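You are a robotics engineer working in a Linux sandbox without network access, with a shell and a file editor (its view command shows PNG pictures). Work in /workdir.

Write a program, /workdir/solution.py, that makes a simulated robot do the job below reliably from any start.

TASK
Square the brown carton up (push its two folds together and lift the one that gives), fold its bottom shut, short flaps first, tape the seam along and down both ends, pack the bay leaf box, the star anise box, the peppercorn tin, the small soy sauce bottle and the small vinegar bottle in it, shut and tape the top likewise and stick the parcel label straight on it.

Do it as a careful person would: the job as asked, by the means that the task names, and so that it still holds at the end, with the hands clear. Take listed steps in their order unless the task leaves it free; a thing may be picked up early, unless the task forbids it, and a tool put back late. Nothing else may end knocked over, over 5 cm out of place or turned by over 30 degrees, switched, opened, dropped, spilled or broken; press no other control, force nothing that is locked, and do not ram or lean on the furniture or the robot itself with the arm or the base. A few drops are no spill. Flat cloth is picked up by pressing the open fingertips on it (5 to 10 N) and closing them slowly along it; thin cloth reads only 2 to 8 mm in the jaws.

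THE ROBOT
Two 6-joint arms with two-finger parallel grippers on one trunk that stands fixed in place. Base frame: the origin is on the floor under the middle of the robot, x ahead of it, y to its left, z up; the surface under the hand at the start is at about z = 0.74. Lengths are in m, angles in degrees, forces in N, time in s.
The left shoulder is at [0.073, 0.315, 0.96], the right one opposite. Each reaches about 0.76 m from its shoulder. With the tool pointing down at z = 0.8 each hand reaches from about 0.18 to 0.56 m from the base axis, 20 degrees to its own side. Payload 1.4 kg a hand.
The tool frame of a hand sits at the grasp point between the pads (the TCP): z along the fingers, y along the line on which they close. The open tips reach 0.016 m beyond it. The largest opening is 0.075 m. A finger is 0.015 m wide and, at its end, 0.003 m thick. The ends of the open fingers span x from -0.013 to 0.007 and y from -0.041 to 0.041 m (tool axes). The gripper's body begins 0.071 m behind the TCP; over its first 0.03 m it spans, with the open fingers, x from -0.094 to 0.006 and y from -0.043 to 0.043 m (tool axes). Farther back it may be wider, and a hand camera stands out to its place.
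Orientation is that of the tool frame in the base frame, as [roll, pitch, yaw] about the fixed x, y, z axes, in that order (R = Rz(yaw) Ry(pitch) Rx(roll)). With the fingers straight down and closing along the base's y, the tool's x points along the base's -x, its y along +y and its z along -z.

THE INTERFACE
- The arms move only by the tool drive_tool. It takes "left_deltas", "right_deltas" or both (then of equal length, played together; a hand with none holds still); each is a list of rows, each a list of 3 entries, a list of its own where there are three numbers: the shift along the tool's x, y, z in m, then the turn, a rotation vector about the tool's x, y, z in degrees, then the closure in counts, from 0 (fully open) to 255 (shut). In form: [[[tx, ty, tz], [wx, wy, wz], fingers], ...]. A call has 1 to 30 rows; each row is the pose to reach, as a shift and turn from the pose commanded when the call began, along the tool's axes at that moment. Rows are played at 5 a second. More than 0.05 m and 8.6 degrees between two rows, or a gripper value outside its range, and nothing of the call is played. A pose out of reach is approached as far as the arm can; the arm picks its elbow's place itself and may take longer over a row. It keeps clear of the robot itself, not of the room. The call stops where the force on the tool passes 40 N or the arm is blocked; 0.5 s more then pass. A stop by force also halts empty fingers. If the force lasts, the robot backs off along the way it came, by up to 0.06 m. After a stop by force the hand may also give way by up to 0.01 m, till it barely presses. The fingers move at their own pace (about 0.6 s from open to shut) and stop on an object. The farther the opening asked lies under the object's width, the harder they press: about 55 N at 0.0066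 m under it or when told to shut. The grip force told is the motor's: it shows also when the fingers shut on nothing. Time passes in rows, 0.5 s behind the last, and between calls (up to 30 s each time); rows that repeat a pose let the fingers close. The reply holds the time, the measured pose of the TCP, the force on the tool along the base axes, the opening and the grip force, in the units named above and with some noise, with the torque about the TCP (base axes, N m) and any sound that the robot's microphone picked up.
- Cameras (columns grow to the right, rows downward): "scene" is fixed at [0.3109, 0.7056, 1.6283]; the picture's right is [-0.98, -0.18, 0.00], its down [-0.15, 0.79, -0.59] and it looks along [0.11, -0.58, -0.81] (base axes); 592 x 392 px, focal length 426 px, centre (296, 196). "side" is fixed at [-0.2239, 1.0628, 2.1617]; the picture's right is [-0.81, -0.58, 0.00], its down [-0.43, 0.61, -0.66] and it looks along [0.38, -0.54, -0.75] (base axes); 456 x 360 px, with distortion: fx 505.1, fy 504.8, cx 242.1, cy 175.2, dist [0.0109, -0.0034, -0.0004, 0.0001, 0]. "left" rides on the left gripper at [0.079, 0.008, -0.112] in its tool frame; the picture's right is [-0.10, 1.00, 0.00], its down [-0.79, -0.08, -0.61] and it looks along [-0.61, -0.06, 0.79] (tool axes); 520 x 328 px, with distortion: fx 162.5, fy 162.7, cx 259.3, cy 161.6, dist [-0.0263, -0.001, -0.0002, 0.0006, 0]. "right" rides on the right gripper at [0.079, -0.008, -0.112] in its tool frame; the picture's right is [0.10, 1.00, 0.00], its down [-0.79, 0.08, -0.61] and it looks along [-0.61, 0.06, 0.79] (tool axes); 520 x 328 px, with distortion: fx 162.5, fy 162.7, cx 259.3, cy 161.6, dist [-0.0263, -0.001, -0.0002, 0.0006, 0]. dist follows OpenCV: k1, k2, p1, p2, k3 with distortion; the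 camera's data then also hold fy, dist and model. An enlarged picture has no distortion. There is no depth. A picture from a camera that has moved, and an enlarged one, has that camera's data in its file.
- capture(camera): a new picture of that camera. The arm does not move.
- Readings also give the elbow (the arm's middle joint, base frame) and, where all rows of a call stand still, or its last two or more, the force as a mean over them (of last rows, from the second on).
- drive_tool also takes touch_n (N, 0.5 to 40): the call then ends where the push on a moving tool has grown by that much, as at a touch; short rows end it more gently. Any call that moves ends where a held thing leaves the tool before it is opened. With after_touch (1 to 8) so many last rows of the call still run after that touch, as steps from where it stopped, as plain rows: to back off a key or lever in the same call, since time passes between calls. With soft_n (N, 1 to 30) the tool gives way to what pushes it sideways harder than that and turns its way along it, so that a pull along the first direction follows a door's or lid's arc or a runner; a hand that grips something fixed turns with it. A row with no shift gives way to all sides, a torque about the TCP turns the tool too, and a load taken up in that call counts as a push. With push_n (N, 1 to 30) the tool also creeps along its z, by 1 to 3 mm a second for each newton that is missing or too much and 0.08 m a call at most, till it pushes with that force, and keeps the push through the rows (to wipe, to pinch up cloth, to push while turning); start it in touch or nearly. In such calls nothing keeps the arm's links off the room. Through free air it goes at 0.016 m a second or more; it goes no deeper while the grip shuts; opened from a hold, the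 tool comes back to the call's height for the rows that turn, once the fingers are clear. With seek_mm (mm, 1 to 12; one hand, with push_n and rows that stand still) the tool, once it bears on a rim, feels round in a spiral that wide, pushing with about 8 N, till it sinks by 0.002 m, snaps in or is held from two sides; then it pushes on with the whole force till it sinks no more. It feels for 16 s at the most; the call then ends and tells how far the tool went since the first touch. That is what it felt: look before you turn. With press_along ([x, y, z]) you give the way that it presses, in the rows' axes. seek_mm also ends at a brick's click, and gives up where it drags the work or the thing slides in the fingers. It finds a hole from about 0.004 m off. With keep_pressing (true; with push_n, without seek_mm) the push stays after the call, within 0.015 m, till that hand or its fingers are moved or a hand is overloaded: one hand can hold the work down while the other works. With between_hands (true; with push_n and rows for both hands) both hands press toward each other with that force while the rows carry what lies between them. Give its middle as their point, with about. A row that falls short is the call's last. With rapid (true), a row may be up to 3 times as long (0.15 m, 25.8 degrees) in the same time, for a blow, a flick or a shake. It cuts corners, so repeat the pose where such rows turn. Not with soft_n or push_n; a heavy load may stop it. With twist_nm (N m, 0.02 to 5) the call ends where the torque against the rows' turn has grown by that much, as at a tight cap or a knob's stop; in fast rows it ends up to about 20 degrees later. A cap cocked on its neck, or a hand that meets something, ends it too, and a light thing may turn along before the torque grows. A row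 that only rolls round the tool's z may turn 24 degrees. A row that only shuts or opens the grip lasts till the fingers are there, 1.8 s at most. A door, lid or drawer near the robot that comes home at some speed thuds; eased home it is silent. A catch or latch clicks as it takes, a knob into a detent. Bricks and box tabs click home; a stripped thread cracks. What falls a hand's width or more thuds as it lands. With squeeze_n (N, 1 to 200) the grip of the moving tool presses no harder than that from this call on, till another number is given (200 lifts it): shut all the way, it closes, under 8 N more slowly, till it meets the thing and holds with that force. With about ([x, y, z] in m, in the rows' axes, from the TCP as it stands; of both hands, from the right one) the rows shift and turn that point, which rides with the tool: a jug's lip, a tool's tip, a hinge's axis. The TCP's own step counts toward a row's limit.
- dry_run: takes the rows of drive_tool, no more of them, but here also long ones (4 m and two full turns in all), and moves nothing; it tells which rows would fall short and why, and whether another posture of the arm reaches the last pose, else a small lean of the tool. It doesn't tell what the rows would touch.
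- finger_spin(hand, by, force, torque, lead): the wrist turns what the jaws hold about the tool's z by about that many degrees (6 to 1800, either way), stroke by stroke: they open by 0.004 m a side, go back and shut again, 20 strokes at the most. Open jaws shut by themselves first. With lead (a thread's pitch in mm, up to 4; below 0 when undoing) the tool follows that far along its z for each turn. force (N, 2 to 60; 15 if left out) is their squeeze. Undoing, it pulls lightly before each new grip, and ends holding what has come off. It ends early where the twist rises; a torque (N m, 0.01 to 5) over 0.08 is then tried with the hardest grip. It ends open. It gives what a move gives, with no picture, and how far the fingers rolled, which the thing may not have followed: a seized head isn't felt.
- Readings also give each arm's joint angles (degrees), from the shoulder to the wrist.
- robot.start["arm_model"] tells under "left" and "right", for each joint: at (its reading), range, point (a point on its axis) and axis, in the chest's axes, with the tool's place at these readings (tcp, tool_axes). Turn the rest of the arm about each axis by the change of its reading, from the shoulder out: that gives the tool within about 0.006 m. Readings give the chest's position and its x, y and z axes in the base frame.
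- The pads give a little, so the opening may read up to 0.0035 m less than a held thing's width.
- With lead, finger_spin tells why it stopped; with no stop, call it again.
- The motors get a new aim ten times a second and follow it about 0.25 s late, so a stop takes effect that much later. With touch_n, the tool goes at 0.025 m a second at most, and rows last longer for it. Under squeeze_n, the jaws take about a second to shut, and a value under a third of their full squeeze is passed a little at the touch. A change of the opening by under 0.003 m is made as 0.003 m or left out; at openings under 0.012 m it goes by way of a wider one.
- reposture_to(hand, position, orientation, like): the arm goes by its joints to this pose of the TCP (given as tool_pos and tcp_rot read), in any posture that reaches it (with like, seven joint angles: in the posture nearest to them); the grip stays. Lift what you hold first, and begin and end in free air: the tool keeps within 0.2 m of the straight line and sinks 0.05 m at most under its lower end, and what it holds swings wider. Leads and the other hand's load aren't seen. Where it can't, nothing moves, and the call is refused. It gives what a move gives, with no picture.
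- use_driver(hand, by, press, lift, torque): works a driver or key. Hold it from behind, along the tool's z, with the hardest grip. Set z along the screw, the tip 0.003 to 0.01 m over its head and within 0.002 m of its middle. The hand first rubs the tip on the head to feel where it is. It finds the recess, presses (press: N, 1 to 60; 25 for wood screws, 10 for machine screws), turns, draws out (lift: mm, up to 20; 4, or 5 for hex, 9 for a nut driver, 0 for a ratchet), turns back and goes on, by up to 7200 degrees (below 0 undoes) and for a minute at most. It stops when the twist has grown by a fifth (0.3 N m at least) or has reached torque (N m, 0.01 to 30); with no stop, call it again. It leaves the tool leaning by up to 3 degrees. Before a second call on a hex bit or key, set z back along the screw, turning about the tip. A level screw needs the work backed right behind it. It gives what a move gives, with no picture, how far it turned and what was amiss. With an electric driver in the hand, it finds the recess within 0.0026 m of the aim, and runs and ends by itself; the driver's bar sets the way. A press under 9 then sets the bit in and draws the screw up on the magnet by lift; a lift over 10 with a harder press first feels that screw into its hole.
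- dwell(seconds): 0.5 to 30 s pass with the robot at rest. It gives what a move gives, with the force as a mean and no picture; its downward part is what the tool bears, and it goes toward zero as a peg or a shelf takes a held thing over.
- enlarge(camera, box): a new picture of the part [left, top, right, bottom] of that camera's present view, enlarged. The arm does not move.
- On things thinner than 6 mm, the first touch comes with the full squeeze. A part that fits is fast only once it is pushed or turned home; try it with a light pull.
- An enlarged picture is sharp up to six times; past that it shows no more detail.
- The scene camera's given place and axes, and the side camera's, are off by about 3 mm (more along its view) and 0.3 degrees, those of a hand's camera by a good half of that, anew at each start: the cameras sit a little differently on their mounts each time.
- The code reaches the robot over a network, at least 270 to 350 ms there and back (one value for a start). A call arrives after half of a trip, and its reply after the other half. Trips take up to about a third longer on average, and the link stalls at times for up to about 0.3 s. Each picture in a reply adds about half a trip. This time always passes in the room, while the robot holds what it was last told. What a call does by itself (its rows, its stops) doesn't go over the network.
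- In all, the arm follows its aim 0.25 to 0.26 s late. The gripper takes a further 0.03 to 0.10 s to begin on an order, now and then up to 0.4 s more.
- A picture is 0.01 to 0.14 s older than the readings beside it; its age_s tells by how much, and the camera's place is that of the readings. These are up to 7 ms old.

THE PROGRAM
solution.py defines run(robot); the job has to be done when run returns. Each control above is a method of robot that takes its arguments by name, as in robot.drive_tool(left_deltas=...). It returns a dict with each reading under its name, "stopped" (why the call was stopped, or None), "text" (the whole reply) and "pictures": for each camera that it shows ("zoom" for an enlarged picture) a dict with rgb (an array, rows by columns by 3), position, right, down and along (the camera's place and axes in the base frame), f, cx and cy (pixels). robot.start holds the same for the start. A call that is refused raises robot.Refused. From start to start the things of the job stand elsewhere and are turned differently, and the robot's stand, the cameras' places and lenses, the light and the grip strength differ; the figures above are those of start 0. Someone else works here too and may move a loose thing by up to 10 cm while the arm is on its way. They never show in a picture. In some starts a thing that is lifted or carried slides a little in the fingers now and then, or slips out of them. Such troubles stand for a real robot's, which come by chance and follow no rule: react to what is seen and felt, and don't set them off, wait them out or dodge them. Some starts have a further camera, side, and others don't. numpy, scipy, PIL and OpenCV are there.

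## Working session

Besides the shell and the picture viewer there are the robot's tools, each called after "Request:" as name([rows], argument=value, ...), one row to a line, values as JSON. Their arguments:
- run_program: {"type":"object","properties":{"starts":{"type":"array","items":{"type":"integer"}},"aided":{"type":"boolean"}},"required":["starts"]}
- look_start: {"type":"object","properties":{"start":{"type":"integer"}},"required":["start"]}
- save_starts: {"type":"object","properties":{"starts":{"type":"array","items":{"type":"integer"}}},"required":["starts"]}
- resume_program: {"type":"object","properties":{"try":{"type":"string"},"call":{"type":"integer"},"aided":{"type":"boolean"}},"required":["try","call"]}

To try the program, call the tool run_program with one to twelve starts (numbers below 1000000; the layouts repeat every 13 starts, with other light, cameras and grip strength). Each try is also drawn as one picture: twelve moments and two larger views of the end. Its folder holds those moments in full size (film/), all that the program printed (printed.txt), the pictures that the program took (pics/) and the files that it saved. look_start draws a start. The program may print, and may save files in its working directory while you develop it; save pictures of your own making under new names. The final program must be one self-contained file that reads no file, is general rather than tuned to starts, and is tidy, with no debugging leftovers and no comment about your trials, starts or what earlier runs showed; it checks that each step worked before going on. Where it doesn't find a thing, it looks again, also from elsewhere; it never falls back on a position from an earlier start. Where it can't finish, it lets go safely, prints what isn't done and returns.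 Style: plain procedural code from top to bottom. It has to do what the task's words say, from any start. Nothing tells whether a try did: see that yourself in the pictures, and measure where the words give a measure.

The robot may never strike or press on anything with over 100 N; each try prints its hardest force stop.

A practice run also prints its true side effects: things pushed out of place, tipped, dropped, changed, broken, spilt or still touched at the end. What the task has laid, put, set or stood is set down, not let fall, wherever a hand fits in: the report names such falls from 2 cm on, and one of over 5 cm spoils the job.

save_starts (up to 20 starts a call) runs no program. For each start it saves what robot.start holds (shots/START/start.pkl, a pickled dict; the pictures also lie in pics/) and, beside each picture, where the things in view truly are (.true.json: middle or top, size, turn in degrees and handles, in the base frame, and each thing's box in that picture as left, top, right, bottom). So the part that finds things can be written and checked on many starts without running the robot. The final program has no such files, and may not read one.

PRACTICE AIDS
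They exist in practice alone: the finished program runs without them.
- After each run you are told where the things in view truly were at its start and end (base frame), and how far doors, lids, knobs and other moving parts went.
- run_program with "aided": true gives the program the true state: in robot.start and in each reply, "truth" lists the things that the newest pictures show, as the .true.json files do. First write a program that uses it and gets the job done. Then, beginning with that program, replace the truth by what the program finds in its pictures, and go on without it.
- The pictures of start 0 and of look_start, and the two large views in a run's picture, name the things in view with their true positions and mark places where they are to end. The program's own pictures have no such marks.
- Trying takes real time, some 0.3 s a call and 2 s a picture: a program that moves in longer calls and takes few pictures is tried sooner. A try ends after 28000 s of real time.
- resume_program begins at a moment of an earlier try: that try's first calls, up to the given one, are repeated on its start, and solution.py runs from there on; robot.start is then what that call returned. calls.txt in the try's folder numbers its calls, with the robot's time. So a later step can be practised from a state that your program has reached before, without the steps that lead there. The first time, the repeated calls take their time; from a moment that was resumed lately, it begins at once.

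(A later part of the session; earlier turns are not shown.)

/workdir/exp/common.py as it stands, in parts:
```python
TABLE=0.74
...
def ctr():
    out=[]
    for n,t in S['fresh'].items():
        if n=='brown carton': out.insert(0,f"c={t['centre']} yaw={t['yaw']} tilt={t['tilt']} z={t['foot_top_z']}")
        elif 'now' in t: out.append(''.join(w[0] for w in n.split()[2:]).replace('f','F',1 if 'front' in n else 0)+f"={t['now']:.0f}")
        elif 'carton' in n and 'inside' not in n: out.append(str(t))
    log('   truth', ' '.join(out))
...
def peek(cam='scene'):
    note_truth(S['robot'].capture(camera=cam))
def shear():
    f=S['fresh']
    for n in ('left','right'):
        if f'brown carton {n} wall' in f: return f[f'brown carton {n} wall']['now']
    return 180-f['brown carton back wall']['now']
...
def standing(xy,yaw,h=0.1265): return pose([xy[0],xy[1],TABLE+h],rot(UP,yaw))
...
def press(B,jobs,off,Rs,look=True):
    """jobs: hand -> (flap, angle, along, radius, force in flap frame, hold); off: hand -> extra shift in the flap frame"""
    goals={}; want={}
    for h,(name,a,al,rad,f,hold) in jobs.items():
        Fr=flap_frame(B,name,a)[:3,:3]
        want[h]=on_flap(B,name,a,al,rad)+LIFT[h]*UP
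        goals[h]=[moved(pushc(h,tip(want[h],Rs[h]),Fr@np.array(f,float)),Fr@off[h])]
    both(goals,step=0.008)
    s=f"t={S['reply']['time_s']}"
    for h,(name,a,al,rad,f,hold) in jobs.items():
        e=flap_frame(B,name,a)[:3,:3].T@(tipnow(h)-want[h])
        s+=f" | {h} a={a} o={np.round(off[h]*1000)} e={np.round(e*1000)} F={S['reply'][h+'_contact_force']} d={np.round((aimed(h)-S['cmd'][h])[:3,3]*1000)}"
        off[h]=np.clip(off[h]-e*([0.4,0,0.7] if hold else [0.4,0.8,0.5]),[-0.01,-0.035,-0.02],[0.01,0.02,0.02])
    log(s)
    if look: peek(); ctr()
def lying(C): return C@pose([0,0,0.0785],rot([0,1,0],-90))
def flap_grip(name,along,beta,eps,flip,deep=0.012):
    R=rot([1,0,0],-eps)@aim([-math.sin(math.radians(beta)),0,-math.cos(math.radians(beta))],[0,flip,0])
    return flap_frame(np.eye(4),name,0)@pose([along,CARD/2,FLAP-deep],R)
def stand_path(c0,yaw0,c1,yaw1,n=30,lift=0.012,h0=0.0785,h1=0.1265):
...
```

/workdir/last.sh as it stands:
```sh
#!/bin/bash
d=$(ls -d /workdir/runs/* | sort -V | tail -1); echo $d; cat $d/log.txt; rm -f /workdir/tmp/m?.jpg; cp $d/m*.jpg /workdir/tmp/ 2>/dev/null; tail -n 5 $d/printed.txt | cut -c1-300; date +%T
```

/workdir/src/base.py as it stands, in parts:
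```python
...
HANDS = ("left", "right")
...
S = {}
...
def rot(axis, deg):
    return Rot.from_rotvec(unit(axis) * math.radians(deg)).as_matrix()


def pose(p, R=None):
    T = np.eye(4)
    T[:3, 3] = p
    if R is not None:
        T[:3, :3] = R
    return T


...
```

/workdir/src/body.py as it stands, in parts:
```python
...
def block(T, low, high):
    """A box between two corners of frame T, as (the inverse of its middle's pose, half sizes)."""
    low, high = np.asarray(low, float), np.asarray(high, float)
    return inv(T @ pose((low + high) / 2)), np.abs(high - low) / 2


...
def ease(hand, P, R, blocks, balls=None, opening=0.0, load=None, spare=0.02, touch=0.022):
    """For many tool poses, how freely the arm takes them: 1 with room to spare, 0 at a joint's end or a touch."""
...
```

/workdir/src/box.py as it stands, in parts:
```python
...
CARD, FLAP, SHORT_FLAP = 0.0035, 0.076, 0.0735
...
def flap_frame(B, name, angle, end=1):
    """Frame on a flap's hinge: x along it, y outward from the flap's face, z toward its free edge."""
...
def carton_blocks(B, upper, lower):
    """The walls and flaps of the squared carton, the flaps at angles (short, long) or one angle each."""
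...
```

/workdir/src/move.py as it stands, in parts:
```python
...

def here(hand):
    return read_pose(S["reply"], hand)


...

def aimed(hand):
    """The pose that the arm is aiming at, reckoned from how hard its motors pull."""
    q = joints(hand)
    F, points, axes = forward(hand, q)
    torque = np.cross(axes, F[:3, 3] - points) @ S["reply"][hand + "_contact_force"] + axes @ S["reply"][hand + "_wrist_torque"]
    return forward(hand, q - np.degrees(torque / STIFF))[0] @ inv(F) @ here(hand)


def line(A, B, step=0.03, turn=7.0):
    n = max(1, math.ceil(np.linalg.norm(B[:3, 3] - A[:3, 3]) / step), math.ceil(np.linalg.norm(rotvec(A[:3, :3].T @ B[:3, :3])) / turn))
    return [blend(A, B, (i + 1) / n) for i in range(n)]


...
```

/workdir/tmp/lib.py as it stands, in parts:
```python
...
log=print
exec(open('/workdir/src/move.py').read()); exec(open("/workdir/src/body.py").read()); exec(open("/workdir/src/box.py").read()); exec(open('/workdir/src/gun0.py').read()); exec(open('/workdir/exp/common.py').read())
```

Request:
resume_program(try="032_start13", call=22, aided=true)

```text
start 13: the program ran to its end; ended at 304 s after 91 calls; force stops 0; side effects: none; picture: runs/040_start13/film.png
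truly, at the start (base frame, m): brown carton middle [0.419, 0.047, 0.742], turned -91.0 degrees; bay leaf box middle [0.67, 0.404, 0.76], turned 139.0 degrees; brown carton inside top [0.375, 0.048, 0.818], turned -91.0 degrees; star anise box middle [0.585, 0.306, 0.764], turned 139.0 degrees; peppercorn tin middle [0.497, 0.33, 0.772], turned 139.0 degrees; small soy sauce bottle middle [0.633, 0.49, 0.784], turned 139.0 degrees; small vinegar bottle middle [0.564, 0.411, 0.784], turned 139.0 degrees; parcel label middle [0.461, -0.459, 0.815], turned -94.0 degrees; brown carton back bottom flap middle [0.327, -0.1, 0.751], turned to 0.0 degrees (shut 90.0, open 0.0); brown carton front bottom flap middle [0.331, 0.049, 0.742], turned to 0.0 degrees (shut 90.0, open 0.0); brown carton left bottom flap middle [0.335, 0.084, 0.748], turned to 0.0 degrees (shut 90.0, open 0.0); brown carton back wall middle [0.416, -0.103, 0.751], turned to 178.0 degrees (shut 90.0, open 0.0); brown carton left wall middle [0.42, 0.082, 0.748], turned to 2.0 degrees (shut 90.0, open 0.0); brown carton back top flap middle [0.504, -0.105, 0.751], turned to 0.0 degrees (shut 90.0, open 0.0); brown carton front top flap middle [0.508, 0.045, 0.742], turned to 0.0 degrees (shut 90.0, open 0.0); brown carton left top flap middle [0.505, 0.08, 0.748], turned to 0.0 degrees (shut 90.0, open 0.0)
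truly, at the end (base frame, m): brown carton middle [0.425, -0.005, 0.866], turned -37.0 degrees; bay leaf box middle [0.67, 0.404, 0.76], turned 139.0 degrees; brown carton inside top [0.471, 0.056, 0.911], turned -37.0 degrees; star anise box middle [0.585, 0.306, 0.764], turned 139.0 degrees; peppercorn tin middle [0.497, 0.33, 0.772], turned 139.0 degrees; small soy sauce bottle middle [0.633, 0.49, 0.784], turned 139.0 degrees; small vinegar bottle middle [0.564, 0.411, 0.784], turned 139.0 degrees; parcel label middle [0.461, -0.459, 0.815], turned -94.0 degrees; brown carton left bottom flap middle [0.411, 0.081, 0.951], turned to 6.4 degrees (shut 90.0, open 0.0); brown carton front bottom flap middle [0.424, -0.007, 0.955], turned to -3.1 degrees (shut 90.0, open 0.0); brown carton left wall middle [0.41, 0.085, 0.866], turned to 53.1 degrees (shut 90.0, open 0.0); brown carton back bottom flap middle [0.575, 0.043, 0.955], turned to -8.1 degrees (shut 90.0, open 0.0); brown carton left top flap middle [0.41, 0.085, 0.782], turned to 1.2 degrees (shut 90.0, open 0.0); brown carton back wall middle [0.571, 0.039, 0.866], turned to 126.9 degrees (shut 90.0, open 0.0); brown carton front top flap middle [0.425, -0.005, 0.778], turned to -0.3 degrees (shut 90.0, open 0.0); brown carton right bottom flap middle [0.585, -0.046, 0.951], turned to 8.5 degrees (shut 90.0, open 0.0)
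truly, parts that move: brown carton back bottom flap turns from 90 (shut) to 0 (open) degrees: 0 at the start, -22.1 to 0.6 on the way, -8.1 at the end; brown carton front bottom flap turns from 90 (shut) to 0 (open) degrees: 0 at the start, -15.8 to 0.2 on the way, -3.1 at the end; brown carton left bottom flap turns from 90 (shut) to 0 (open) degrees: 0 at the start, 0 to 16.8 on the way, 6.4 at the end; brown carton back wall turns from 90 (shut) to 0 (open) degrees: 178 at the start, 89.7 to 178 on the way, 126.9 at the end; brown carton left wall turns from 90 (shut) to 0 (open) degrees: 2 at the start, 2 to 90.3 on the way, 53.1 at the end; brown carton back top flap turns from 90 (shut) to 0 (open) degrees: 0 at the start, 0 to 0 on the way, -0 at the end; brown carton front top flap turns from 90 (shut) to 0 (open) degrees: 0 at the start, -0.5 to 0.1 on the way, -0.3 at the end; brown carton left top flap turns from 90 (shut) to 0 (open) degrees: 0 at the start, 0 to 1.2 on the way, 1.2 at the end
```

```bash
cd /workdir; ./last.sh | sed 's/tilt=90 z=[^]]*]//; s/ [lrbF]tf=[-0-9]*//g; s/ [rb]w=[0-9]*//g; s/ F=[^]]*]//g; s/   truth//' | paste -sd' ' | sed 's/ t=/\nt=/g; s/  */ /g'
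```

```text
/workdir/runs/040_start13 resumed at 160.9 state of 160.6 [shut]
t=187.6 left tip=[ 0.3452 -0.0201 0.9287] lag=[ 6. -8. 27.] w=0.0032 free c=[0.346, -0.013, 0.866] yaw=-64.0 bbf=-5 rbf=0 Fbf=0 lbf=-0 lw=80 left left score 0.87 [ 14. -3. 108. 55. 60. -43.] [ 31. 16. 105. 37. 78. -30.] [ 0.17 -0.56 -0.81] [ 0.18 -0.36 -0.91] right right score 0.64 [ 16. 25. 75. 58. 61. -55.] [ 30. 38. 75. 56. 69. -60.] [ 0.18 0.56 -0.81] [-0.02 0.41 -0.91]
t=210.9 | left a=0 o=[0. 0. 0.] e=[-2. 3. -1.] d=[15. -5. 11.] | right a=0 o=[0. 0. 0.] e=[-0. 3. -4.] d=[-35. -8. -21.] c=[0.342, -0.006, 0.866] yaw=-64.0 rbf=1 lbf=-0 lw=80 bbf=-5 Fbf=0
t=213.2 | left a=10 o=[ 1. -2. 0.] e=[ 5. -9. 6.] d=[15. -5. 15.] | right a=10 o=[ 0. -2. 2.] e=[ 4. -16. -1.] d=[-23. -3. -16.] c=[0.332, -0.002, 0.866] yaw=-46.0 rbf=5 lbf=6 lw=63 bbf=-5 Fbf=-0
t=214.7 | left a=20 o=[-1. 5. -2.] e=[ 3. -4. 8.] d=[-12. 1. -4.] | right a=20 o=[-1. 10. 3.] e=[ 6. -7. -1.] d=[-3. -6. -6.] c=[0.328, -0.006, 0.866] yaw=-42.0 rbf=5 lbf=6 bbf=-5 lw=59 Fbf=-1
t=216.4 | left a=30 o=[-2. 8. -6.] e=[0. 2. 3.] d=[-23. 9. -13.] | right a=30 o=[-4. 16. 3.] e=[ 8. -1. 2.] d=[10. 4. 7.] c=[0.328, -0.005, 0.866] yaw=-39.0 rbf=5 lbf=5 bbf=-5 lw=54 Fbf=-1
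t=218.1 | left a=42 o=[-2. 7. -8.] e=[-3. 4. -3.] d=[ 4. -0. 3.] | right a=42 o=[-7. 16. 2.] e=[7. 0. 4.] d=[32. 12. 26.] c=[0.333, 0.002, 0.866] yaw=-33.0 rbf=5 lbf=5 Fbf=-1 bbf=-5 lw=46
t=219.7 | left a=54 o=[-1. 4. -6.] e=[-4. 1. -9.] d=[ 32. -11. 25.] | right a=54 o=[-10. 16. 0.] e=[3. 4. 1.] d=[-7. -2. -5.] c=[0.337, 0.006, 0.866] yaw=-31.0 lbf=5 rbf=6 Fbf=-2 bbf=-6 lw=40
t=221.4 | left a=66 o=[ 0. 3. -2.] e=[ -4. -0. -10.] d=[ 34. -10. 22.] | right a=66 o=[-10. 13. -0.] e=[-1. 5. -3.] d=[-27. -11. -11.] c=[0.343, 0.014, 0.866] yaw=-30.0 lbf=5 rbf=6 Fbf=-2 bbf=-8 lw=33
t=223.1 | left a=78 o=[2. 3. 3.] e=[-4. 2. -7.] d=[ 1. -0. 2.] | right a=78 o=[-10. 9. 1.] e=[-3. -1. -8.] d=[51. 17. 34.] c=[0.347, 0.023, 0.866] yaw=-31.0 lbf=5 rbf=6 Fbf=-4 bbf=-10 lw=27
t=224.9 | left a=92 o=[4. 1. 7.] e=[-0. 7. -6.] d=[-12. 6. -2.] | right a=92 o=[-8. 10. 5.] e=[-7. 1. -8.] d=[35. 16. 21.] c=[0.355, 0.026, 0.866] yaw=-31.0 lbf=6 Fbf=-4 rbf=8 lw=23 bbf=-12
t=226.8 | left a=106 o=[ 4. -5. 10.] e=[ 0. 6. -2.] d=[-7. 3. 0.] | right a=106 o=[-6. 9. 9.] e=[-11. 3. -8.] d=[-32. -16. -15.] c=[0.357, 0.029, 0.866] yaw=-30.0 lbf=10 Fbf=-9 lw=21 rbf=10 bbf=-16
t=228.7 | left a=120 o=[ 4. -10. 11.] e=[ 2. 15. -5.] d=[23. -9. 13.] | right a=120 o=[-1. 7. 13.] e=[-15. 13. -11.] d=[-26. -11. -14.] c=[0.359, 0.032, 0.866] yaw=-30.0 lbf=14 lw=18 Fbf=-13 rbf=8 bbf=-16
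t=230.8 | left a=134 o=[ 3. -22. 13.] e=[ 6. 25. -8.] d=[-12. 9. -5.] | right a=134 o=[ 4. -4. 18.] e=[-20. -2. -16.] d=[28. 20. 19.] c=[0.358, 0.031, 0.866] yaw=-30.0 lbf=16 lw=18 rbf=17 Fbf=-15 bbf=-18
t=232.6 | left a=138 o=[ 0. -35. 18.] e=[10. 23. -4.] d=[-8. 3. -1.] | right a=138 o=[10. -2. 20.] e=[-24. -3. -19.] d=[-20. -10. -6.] c=[0.358, 0.031, 0.866] yaw=-30.0 lbf=16 lw=18 rbf=20 Fbf=-15 bbf=-21 short c=[0.344, -0.008, 0.866] yaw=-30.0 lbf=6 rbf=9 Fbf=-5 bbf=-10 lw=49 left far score 0.95 [ 5. 8. 101. 39. 52. -12.] [ 21. 3. 121. 16. 61. 3.] [ 0.36 -0.65 -0.67] [ 0.36 -0.65 -0.67] right near score 1.0 [ 35. -8. 119. 34. 83. 66.] [ 42. 14. 107. 23. 87. 71.] [ 0.4 0.43 -0.81] [ 0.4 0.43 -0.81]
t=258.8 | left a=0 o=[0. 0. 0.] e=[ 1. 1. -1.] d=[-26. -4. -13.] | right a=0 o=[0. 0. 0.] e=[ 2. 5. -1.] d=[12. 10. 19.] c=[0.344, -0.008, 0.866] yaw=-30.0 Fbf=-5 lbf=6 bbf=-10 lw=49 rbf=9
t=261.0 | left a=10 o=[-0. -1. 1.] e=[ -9. -22. -0.] d=[-5. -1. -2.] | right a=0 o=[-1. -4. 0.] e=[ -5. -18. 12.] d=[13. 5. 12.] c=[0.351, 0.001, 0.866] yaw=-29.0 Fbf=-4 lbf=6 bbf=-8 lw=47 rbf=9
t=262.7 | left a=20 o=[ 3. 17. 1.] e=[-12. -10. 3.] d=[25. 2. 12.] | right a=0 o=[ 1. -4. -8.] e=[ -3. -25. 15.] d=[-12. -3. -8.] c=[0.355, 0.01, 0.866] yaw=-32.0 Fbf=-4 lbf=6 bbf=-7 lw=49 rbf=9
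t=264.4 | left a=30 o=[ 8. 20. -1.] e=[-11. -3. 1.] d=[16. 1. 12.] | right a=0 o=[ 2. -4. -19.] e=[ -3. -23. 5.] d=[-7. -3. -3.] c=[0.355, 0.009, 0.867] yaw=-32.0 Fbf=-4 lbf=6 bbf=-7 lw=49 rbf=9
t=266.1 | left a=42 o=[10. 20. -1.] e=[-10. -1. 1.] d=[-18. 3. -9.] | right a=0 o=[ 3. -4. -20.] e=[ -1. -22. 2.] d=[-5. -3. -1.] c=[0.357, 0.004, 0.869] yaw=-32.0 tilt=89 z=[0.816, 0.923] Fbf=-4 lbf=6 lw=49 bbf=-7 rbf=9
t=267.8 | left a=54 o=[10. 20. -2.] e=[-10. -2. -3.] d=[-5. -0. 1.] | right a=0 o=[ 4. -4. -20.] e=[ -0. -18. -2.] d=[0. 1. 3.] c=[0.359, -0.003, 0.866] yaw=-32.0 Fbf=-4 lbf=6 lw=49 bbf=-7 rbf=9
t=269.4 | left a=66 o=[10. 20. 0.] e=[-13. -5. -4.] d=[-24. 2. -11.] | right a=0 o=[ 4. -4. -19.] e=[ 1. -14. -6.] d=[-1. 2. 3.] c=[0.359, -0.009, 0.866] yaw=-31.0 Fbf=-4 lbf=6 lw=49 bbf=-7 rbf=9
t=271.1 | left a=78 o=[10. 20. 2.] e=[-12. -5. -2.] d=[-17. -1. -6.] | right a=0 o=[ 4. -4. -14.] e=[ 3. -9. -10.] d=[-8. 0. -2.] c=[0.36, -0.015, 0.866] yaw=-30.0 Fbf=-4 lbf=6 lw=49 bbf=-7 rbf=9
t=272.8 | left a=90 o=[10. 20. 3.] e=[-12. -3. -2.] d=[-6. -0. 1.] | right a=0 o=[ 2. -4. -8.] e=[ 4. -1. -13.] d=[2. 5. 6.] c=[0.36, -0.017, 0.866] yaw=-30.0 Fbf=-4 lbf=6 lw=49 bbf=-7 rbf=9
t=277.3 | left a=90 o=[0. 0. 0.] e=[-22. -27. -4.] d=[-7. 2. -3.] | right a=0 o=[0. 0. 0.] e=[-1. 2. 0.] d=[11. 10. 16.] c=[0.361, -0.02, 0.866] yaw=-30.0 Fbf=-4 lw=49 lbf=6 bbf=-8 rbf=9
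t=279.6 | left a=90 o=[9. 0. 3.] e=[-37. -49. 12.] d=[ 7. -2. 2.] | right a=10 o=[ 0. -2. -0.] e=[ -2. -14. 11.] d=[16. 16. 32.] c=[0.375, -0.006, 0.867] yaw=-37.0 lw=46 Fbf=-3 lbf=7 bbf=-8 rbf=9
t=281.4 | left a=90 o=[10. 0. -6.] e=[-37. -47. 7.] d=[ 2. -4. 3.] | right a=20 o=[ 1. 9. -6.] e=[-2. -3. 11.] d=[-5. 3. 3.] c=[0.377, -0.004, 0.867] yaw=-38.0 lw=47 Fbf=-3 lbf=6 bbf=-8 rbf=9
t=283.0 | left a=90 o=[ 10. 0. -11.] e=[-37. -47. 1.] d=[20. -3. 9.] | right a=30 o=[ 2. 12. -11.] e=[-0. 4. 3.] d=[2. 4. 7.] c=[0.378, -0.004, 0.866] yaw=-38.0 lw=47 Fbf=-3 lbf=6 bbf=-8 rbf=9
t=284.7 | left a=90 o=[ 10. 0. -11.] e=[-36. -47. -2.] d=[17. -1. 8.] | right a=42 o=[ 2. 9. -13.] e=[ 1. 2. -15.] d=[16. 14. 23.] c=[0.378, -0.004, 0.866] yaw=-39.0 Fbf=-3 lw=48 lbf=6 bbf=-8 rbf=9
t=286.4 | left a=90 o=[10. 0. -9.] e=[-35. -47. -4.] d=[9. 1. 4.] | right a=54 o=[ 2. 8. -6.] e=[ 2. -1. -18.] d=[18. 10. 20.] c=[0.38, -0.002, 0.866] yaw=-40.0 Fbf=-3 lw=50 lbf=6 bbf=-8 rbf=9
t=288.1 | left a=90 o=[10. 0. -7.] e=[-34. -48. -6.] d=[ 5. -1. 2.] | right a=66 o=[1. 8. 4.] e=[ 3. -5. -18.] d=[12. 5. 12.] c=[0.385, 0.003, 0.866] yaw=-40.0 lw=48 Fbf=-3 lbf=7 bbf=-8 rbf=8
t=289.7 | left a=90 o=[10. 0. -3.] e=[-32. -49. -7.] d=[-12. 0. -3.] | right a=78 o=[-0. 12. 12.] e=[ 3. -10. -14.] d=[24. 27. 40.] c=[0.394, 0.008, 0.866] yaw=-36.0 lw=45 Fbf=-3 lbf=6 bbf=-8 rbf=8
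t=291.4 | left a=90 o=[10. 0. 2.] e=[-31. -51. -7.] d=[-4. 1. -3.] | right a=90 o=[-1. 20. 19.] e=[ 2. -12. -11.] d=[25. 27. 37.] c=[0.401, 0.01, 0.866] yaw=-32.0 lw=43 Fbf=-3 lbf=6 bbf=-8 rbf=8
t=292.9 | left a=90 o=[10. 0. 7.] e=[-30. -51. -4.] d=[-10. -2. -4.] | right a=92 o=[-2. 20. 20.] e=[ 2. -10. -11.] d=[14. 10. 15.] c=[0.402, 0.01, 0.866] yaw=-32.0 lw=42 Fbf=-3 lbf=6 bbf=-8 rbf=8 long c=[0.425, -0.005, 0.866] yaw=-37.0 lbf=6 Fbf=-3 lw=53 bbf=-8 rbf=8 15:03:59
```

```bash
cd /workdir
python3 - <<'E'
m=open('src/move.py').read()
m=m[:m.index('def aimed')]+m[m.index('def line(A, B'):]
m=m.replace("aimed(hand)","here(hand)")
open('src/move.py','w').write(m)
c=open('exp/common.py').read()
c=c.replace(''' F={S['reply'][h+'_contact_force']} d={np.round((aimed(h)-S['cmd'][h])[:3,3]*1000)}"''','"')
c=c.replace('''    log(s)
    if look: peek(); ctr()''','''    if look: peek(); s+=' '+brief()
    log(s.replace('.','').replace('  ',' ') if 0 else ' '.join(s.replace('. ',' ').replace('.]',']').split()))''')
c=c.replace("""s=f"t={S['reply']['time_s']}\"""","s=''").replace('" | {h} a={a}','" {h[0]}{a}')
c+='''def brief(end=None):
    f=S['fresh']; t=f.get('brown carton inside'); end=end or S.get('end','bottom')
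    s=f"c={t['top'][:2]} y={t['yaw']+90:.0f} " if t else ''
    try: s+=f"sh={shear():.0f} "
    except Exception: pass
    return s+' '.join(f"{n[0]}={f[k]['now']:.0f}" for n in ('left','right','front','back') for k in [f'brown carton {n} {end} flap'] if k in f)
'''
c=c.replace("def flap_grip(name,along,beta,eps,flip,deep=0.012):","def flap_grip(name,along,beta,eps,flip,deep=0.012,a=0):").replace("flap_frame(np.eye(4),name,0)@pose([along,CARD/2,FLAP-deep],R)","flap_frame(np.eye(4),name,a)@pose([along,CARD/2,FLAP-deep],R)")
open('exp/common.py','w').write(c)
E
cat > tmp/a.py <<'E'
exec(open('/workdir/tmp/lay.py').read().split("if __name__")[0])
import itertools
tab=[block(np.eye(4),[0.25,-1,0.6],[1.2,1,TABLE]),block(pose([0.62,0.03,TABLE],rot([0,1,0],25)),[0,-0.2,0],[0.02,0.2,0.28])]
res=[]
for hand,name,beta,flip,al in itertools.product(HANDS,HANDS,range(-60,61,15),(1,-1),(-0.03,0,0.03)):
    sc=[]
    for (x,y,yaw),a,w in (((0.41,0.0,0),0,0.07),((0.41,0.0,27),0,0.004),((0.41,0.0,27),30,0.004),((0.41,0.0,27),55,0.004),((0.41,0.0,27),25,0.03)):
        B=standing((x,y),yaw); T=B@flap_grip(name,al,beta,0,flip,0.02,a)
        bl=carton_blocks(B,dict(left=0,right=0,far=0,near=0),(0,0)); del bl[1 if name=='left' else 4]
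        sc.append(round(float(ease(hand,T[None,:3,3],T[None,:3,:3],tab+bl,None,w)[0]),2))
    res.append((min(sc),hand,name,beta,flip,al,sc))
res.sort(reverse=True)
for r in res[:14]: print(r[1:])
E
python3 tmp/a.py
```

```text
('right', 'right', 15, -1, 0.03, [0.82, 0.79, 0.76, 0.53, 0.77])
('right', 'right', 15, -1, 0, [0.8, 0.74, 0.7, 0.16, 0.72])
('right', 'right', 30, -1, 0, [1.0, 1.0, 1.0, 0.14, 1.0])
('right', 'right', 45, -1, 0, [1.0, 1.0, 0.36, -0.14, 0.58])
('right', 'left', -45, 1, 0, [0.79, 1.0, 0.36, -0.14, 0.58])
('right', 'right', 30, -1, -0.03, [1.0, 1.0, 0.61, -0.23, 0.77])
('right', 'right', 30, -1, 0.03, [1.0, 1.0, 0.4, -0.35, 0.6])
('right', 'right', 45, -1, -0.03, [0.75, 0.75, 0.54, -0.43, 0.67])
('right', 'left', -45, 1, 0.03, [0.69, 0.75, 0.54, -0.43, 0.67])
('right', 'left', -30, 1, -0.03, [-0.59, 0.95, 0.4, -0.35, 0.6])
('right', 'right', 60, -1, 0.03, [0.07, 0.07, -0.34, -0.6, -0.34])
('right', 'left', -60, 1, -0.03, [0.07, 0.07, -0.34, -0.6, -0.34])
('right', 'right', 45, -1, 0.03, [0.71, 0.71, -0.19, -0.72, -0.19])
('right', 'left', -45, 1, -0.03, [0.71, 0.71, -0.19, -0.72, -0.19])
```

```bash
cd /workdir && ls && ls src exp && wc -l src/*.py exp/common.py
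```

```text
__pycache__
exp
last.sh
mk.sh
pics
runs
shots
solution.py
src
start0
tmp
exp:
b1.py
common.py
e1.py
e2.py
e3.py
e4.py
f1.py
f2.py
f3.py
f4.py
f5.py
s1.py
s2.py
s3.py
s4.py
s5.py
s6.py
s7.py
t1.py
t2.py
t3.py
t4.py
t5.py

src:
base.py
body.py
box.py
dbg.py
gun0.py
kin.py
move.py
   55 src/base.py
  189 src/body.py
   32 src/box.py
  102 src/dbg.py
   28 src/gun0.py
   36 src/kin.py
  112 src/move.py
  160 exp/common.py
  714 total
```

```bash
cd /workdir && cat src/base.py src/kin.py src/move.py src/dbg.py
```

```text
import math
import time
import numpy as np
import cv2
from scipy.spatial.transform import Rotation as Rot
from scipy.optimize import least_squares
np.set_printoptions(precision=4, suppress=True, linewidth=200)

HANDS = ("left", "right")
UP = np.array([0.0, 0.0, 1.0])
S = {}


def unit(v):
    v = np.asarray(v, float)
    return v / np.linalg.norm(v)


def rot(axis, deg):
    return Rot.from_rotvec(unit(axis) * math.radians(deg)).as_matrix()


def pose(p, R=None):
    T = np.eye(4)
    T[:3, 3] = p
    if R is not None:
        T[:3, :3] = R
    return T


def inv(T):
    return pose(-T[:3, :3].T @ T[:3, 3], T[:3, :3].T)


def apply(T, p):
    return np.asarray(p, float) @ T[:3, :3].T + T[:3, 3]


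def rotvec(R):
    return np.degrees(Rot.from_matrix(R).as_rotvec())


def aim(along, closing):
    z = unit(along)
    y = unit(np.asarray(closing, float) - z * np.dot(closing, z))
    return np.column_stack([np.cross(y, z), y, z])


def blend(A, B, s):
    w = Rot.from_matrix(A[:3, :3].T @ B[:3, :3]).as_rotvec()
    return pose(A[:3, 3] + s * (B[:3, 3] - A[:3, 3]), A[:3, :3] @ Rot.from_rotvec(w * s).as_matrix())


def read_pose(reply, hand):
    return pose(reply[hand + "_tool_pos"], Rot.from_euler("xyz", reply[hand + "_tcp_rot"], degrees=True).as_matrix())


JOINTS = (0, 1, 3, 4, 5, 6)


def load_arms(start):
    chest = pose(start["chest position"], np.array(start["chest axes"], float).T)
    S["arm"] = {}
    for hand in HANDS:
        m = start["arm_model"][hand]
        tool = Rot.from_matrix(np.array(m["tool_axes"], float).T).as_matrix()
        S["arm"][hand] = dict(
            at=np.array([m["at"][j] for j in JOINTS], float),
            low=np.array([m["range"][j][0] for j in JOINTS], float),
            high=np.array([m["range"][j][1] for j in JOINTS], float),
            point=[apply(chest, m["point"][j]) for j in JOINTS],
            axis=[chest[:3, :3] @ unit(m["axis"][j]) for j in JOINTS],
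            tool=chest @ pose(m["tcp"], tool))


def chain(hand, q):
    """Tool places, tool axes, joint points and joint axes for many sets of joint angles."""
    arm = S["arm"][hand]
    R, t = np.tile(np.eye(3), (len(q), 1, 1)), np.zeros((len(q), 3))
    points, axes = [], []
    for a, p, d in zip(arm["axis"], arm["point"], np.radians(q - arm["at"]).T):
        points.append(R @ p + t)
        axes.append(R @ a)
        R = R @ Rot.from_rotvec(np.outer(d, a)).as_matrix()
        t = points[-1] - R @ p
    return R @ arm["tool"][:3, 3] + t, R @ arm["tool"][:3, :3], np.stack(points, 1), np.stack(axes, 1)


def forward(hand, q):
    P, R, points, axes = chain(hand, np.array([q], float))
    return pose(P[0], R[0]), points[0], axes[0]


OPEN, SHUT = 0, 255


def counts(width):
    return int(np.clip(round(255 * (1 - width / 0.075)), 0, 255))


def begin(robot):
    S["robot"] = robot
    S["reply"] = robot.start
    load_arms(robot.start)
    S["cmd"] = {h: read_pose(robot.start, h) for h in HANDS}
    S["grip"] = {h: OPEN for h in HANDS}


def here(hand):
    return read_pose(S["reply"], hand)


def joints(hand):
    return np.array(S["reply"][hand + "_joint angles"], float)[list(JOINTS)]


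def width(hand):
    return S["reply"][hand + "_grip_width"]


def within_reach(hand, T):
    arm = S["arm"][hand]
    q = inverse(hand, T)[0]
    held = np.clip(q, np.maximum(arm["low"] + 1.5, [-999, -999, 19, -999, -999, -999]), arm["high"] - 1.5)
    if np.array_equal(q, held):
        return T
    log("!! clipped", hand, q.round())
    return forward(hand, held)[0]


def line(A, B, step=0.03, turn=7.0):
    n = max(1, math.ceil(np.linalg.norm(B[:3, 3] - A[:3, 3]) / step), math.ceil(np.linalg.norm(rotvec(A[:3, :3].T @ B[:3, :3])) / turn))
    return [blend(A, B, (i + 1) / n) for i in range(n)]


def play(paths, grips=None, **options):
    """Plays lists of commanded poses, one list a hand; returns why it stopped, or None."""
    n = max(len(p) for p in paths.values())
    S["grip"].update(grips or {})
    paths = {hand: [within_reach(hand, T) for T in path] for hand, path in paths.items()}
    fine = {hand: [] for hand in paths}
    for i in range(n):
        legs = {hand: ((fine[hand] or [S["cmd"][hand]])[-1], path[min(i, len(path) - 1)]) for hand, path in paths.items()}
        k = max(len(line(A, B, 0.045, 8.0)) for A, B in legs.values())
        for hand, (A, B) in legs.items():
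            fine[hand] += [blend(A, B, (j + 1) / k) for j in range(k)]
    paths, n = fine, len(fine[hand])
    for first in range(0, n, 30):
        rows, ends = {}, {}
        for hand, path in paths.items():
            back = inv(S["cmd"][hand])
            part = [path[min(i, len(path) - 1)] for i in range(first, min(n, first + 30))]
            rows[hand + "_deltas"] = [[(back @ T)[:3, 3].tolist(), rotvec((back @ T)[:3, :3]).tolist(), S["grip"][hand]] for T in part]
            ends[hand] = part[-1]
        S["reply"] = S["robot"].drive_tool(**rows, **options)
        S["cmd"].update(ends)
        save_state()
        short = [hand for hand in paths if hand + " hand out of reach" in S["reply"]["text"]]
        if S["reply"]["stopped"] or short:
            for hand in short or paths:
                S["cmd"][hand] = here(hand)
            log("!! stopped", S["reply"]["stopped"], [l for l in S["reply"]["text"].split("\n") if "out of reach" in l])
            return S["reply"]["stopped"] or "out of reach"
    return None


def route(hand, goals, step=0.03, turn=7.0):
    path, last = [], S["cmd"][hand]
    for T in goals:
        path += line(last, T, step, turn)
        last = T
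    return path


def go(hand, *goals, step=0.03, turn=7.0, grip=None, **options):
    return play({hand: route(hand, goals, step, turn)}, None if grip is None else {hand: grip}, **options)


def settle(hand, T, tries=2, near=0.0015):
    for _ in range(tries):
        M = here(hand)
        if np.linalg.norm(T[:3, 3] - M[:3, 3]) < near:
            break
        C = S["cmd"][hand]
        go(hand, pose(C[:3, 3] + T[:3, 3] - M[:3, 3], T[:3, :3] @ M[:3, :3].T @ C[:3, :3]))


def fingers(hand, grip, **options):
    play({hand: [S["cmd"][hand]] * 2}, {hand: grip}, **options)


def moved(T, d):
    return pose(T[:3, 3] + np.asarray(d, float), T[:3, :3])


def leaning(heading, tilt, roll=0.0):
    """Tool axes for fingers that lean from straight down toward a heading; roll 0 closes them crosswise."""
    return rot(UP, heading) @ rot([0, 1, 0], -tilt) @ np.diag([-1.0, 1, -1]) @ rot(UP, roll)


def heading(hand, p):
    d = np.asarray(p, float) - S["arm"][hand]["point"][0]
    return math.degrees(math.atan2(d[1], d[0]))


LOG = open("log.txt", "w")
SHOTS = []


def log(*a):
    print(*a, file=LOG, flush=True)


def state(tag, *hands):
    r = S["reply"]
    s = f"[{tag}] t={r['time_s']} stop={r['stopped']}"
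    for h in hands:
        M, C = here(h), S["cmd"][h]
        s += f"\n   {h} p={M[:3,3]} lag={(M[:3,3]-C[:3,3])*1000} rlag={np.round(rotvec(M[:3,:3]@C[:3,:3].T),1)} F={r[h+'_contact_force']} T={r[h+'_wrist_torque']} w={r[h+'_grip_width']} q={joints(h)}"
    log(s)


def cam_project(c, p):
    d = np.asarray(p, float) - c["position"]
    return np.array([c["cx"] + c["f"] * (d @ c["right"]) / (d @ c["along"]), c["cy"] + c["f"] * (d @ c["down"]) / (d @ c["along"])]), d @ c["along"]


def note_truth(r):
    for t in r.get("truth") or []:
        S.setdefault("truth", {})[t["name"]] = t
    S["fresh"] = {t["name"]: t for t in r.get("truth") or []}


def shot(tag, cam="scene", p=None, radius=0.2, box=None):
    robot = S["robot"]
    if p is not None:
        c = S["fixed"][cam]
        uv, z = cam_project(c, p)
        h, w = c["shape"]
        ry = min(c["f"] * radius / z, h / 2 - 1)
        rx = min(ry * w / h, w / 2 - 1)
        uv = np.clip(uv, [rx, ry], [w - rx, h - ry])
        box = [uv[0] - rx, uv[1] - ry, uv[0] + rx, uv[1] + ry]
    if box is None:
        r = robot.capture(camera=cam)
        pic = r["pictures"][cam]
    else:
        r = robot.enlarge(camera=cam, box=[int(round(b)) for b in box])
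        pic = r["pictures"]["zoom"]
    note_truth(r)
    im = cv2.resize(np.ascontiguousarray(pic["rgb"][..., ::-1]), (592, 392))
    cv2.putText(im, tag, (4, 16), cv2.FONT_HERSHEY_SIMPLEX, 0.55, (0, 255, 255), 2)
    SHOTS.append(im)
    for k in range(0, len(SHOTS), 9):
        ims = SHOTS[k:k + 9]
        n = 3 if len(ims) > 4 else 2
        ims = ims + [np.zeros_like(im)] * (-len(ims) % n)
        cv2.imwrite(f"m{k//9}.jpg", np.vstack([np.hstack(ims[i:i + n]) for i in range(0, len(ims), n)]), [1, 90])
    return pic


def tr(*keys):
    out = []
    for n, t in S["fresh"].items():
        if any(k in n for k in keys) and "inside" not in n:
            if "now" in t:
                out.append(f"{n.replace('brown carton ','')}={t['now']}")
            else:
                out.append(f"{n} c={t['centre']} yaw={t['yaw']} tilt={t['tilt']} z={t.get('foot_top_z')} {t.get('handles','')}")
    log("   truth:", "; ".join(out))


def dbg_begin(robot, fixed=None):
    import pickle
    S["fixed"] = {}
    for cam in ("scene", "side"):
        pic = (robot.start.get("pictures") or {}).get(cam)
        if pic is None:
            try:
                r = robot.capture(camera=cam)
                pic = r["pictures"][cam]
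                note_truth(r)
            except Exception as e:
                continue
        S["fixed"][cam] = dict(pic, shape=pic["rgb"].shape[:2])
    note_truth(robot.start)


def save_state():
    import pickle, copy
    S["history"] = S.get("history", {})
    S["history"][S["reply"]["time_s"]] = copy.deepcopy({k: v for k, v in S.items() if k not in ("robot", "reply", "history", "fixed", "fresh")})
    pickle.dump((S["history"], S.get("fixed")), open("state.pkl", "wb"))


def resume(robot, name):
    import pickle
    hist, fixed = pickle.load(open(f"/workdir/runs/{name}/state.pkl", "rb"))
    S["robot"] = robot
    S["reply"] = robot.start if "left_tool_pos" in robot.start else robot.dwell(seconds=0.5)
    t = max(k for k in hist if k <= S["reply"]["time_s"] + 0.05)
    S.update(hist[t])
    S["fixed"] = fixed
    S["fresh"] = {}
    log("resumed at", S["reply"]["time_s"], "state of", t)
```

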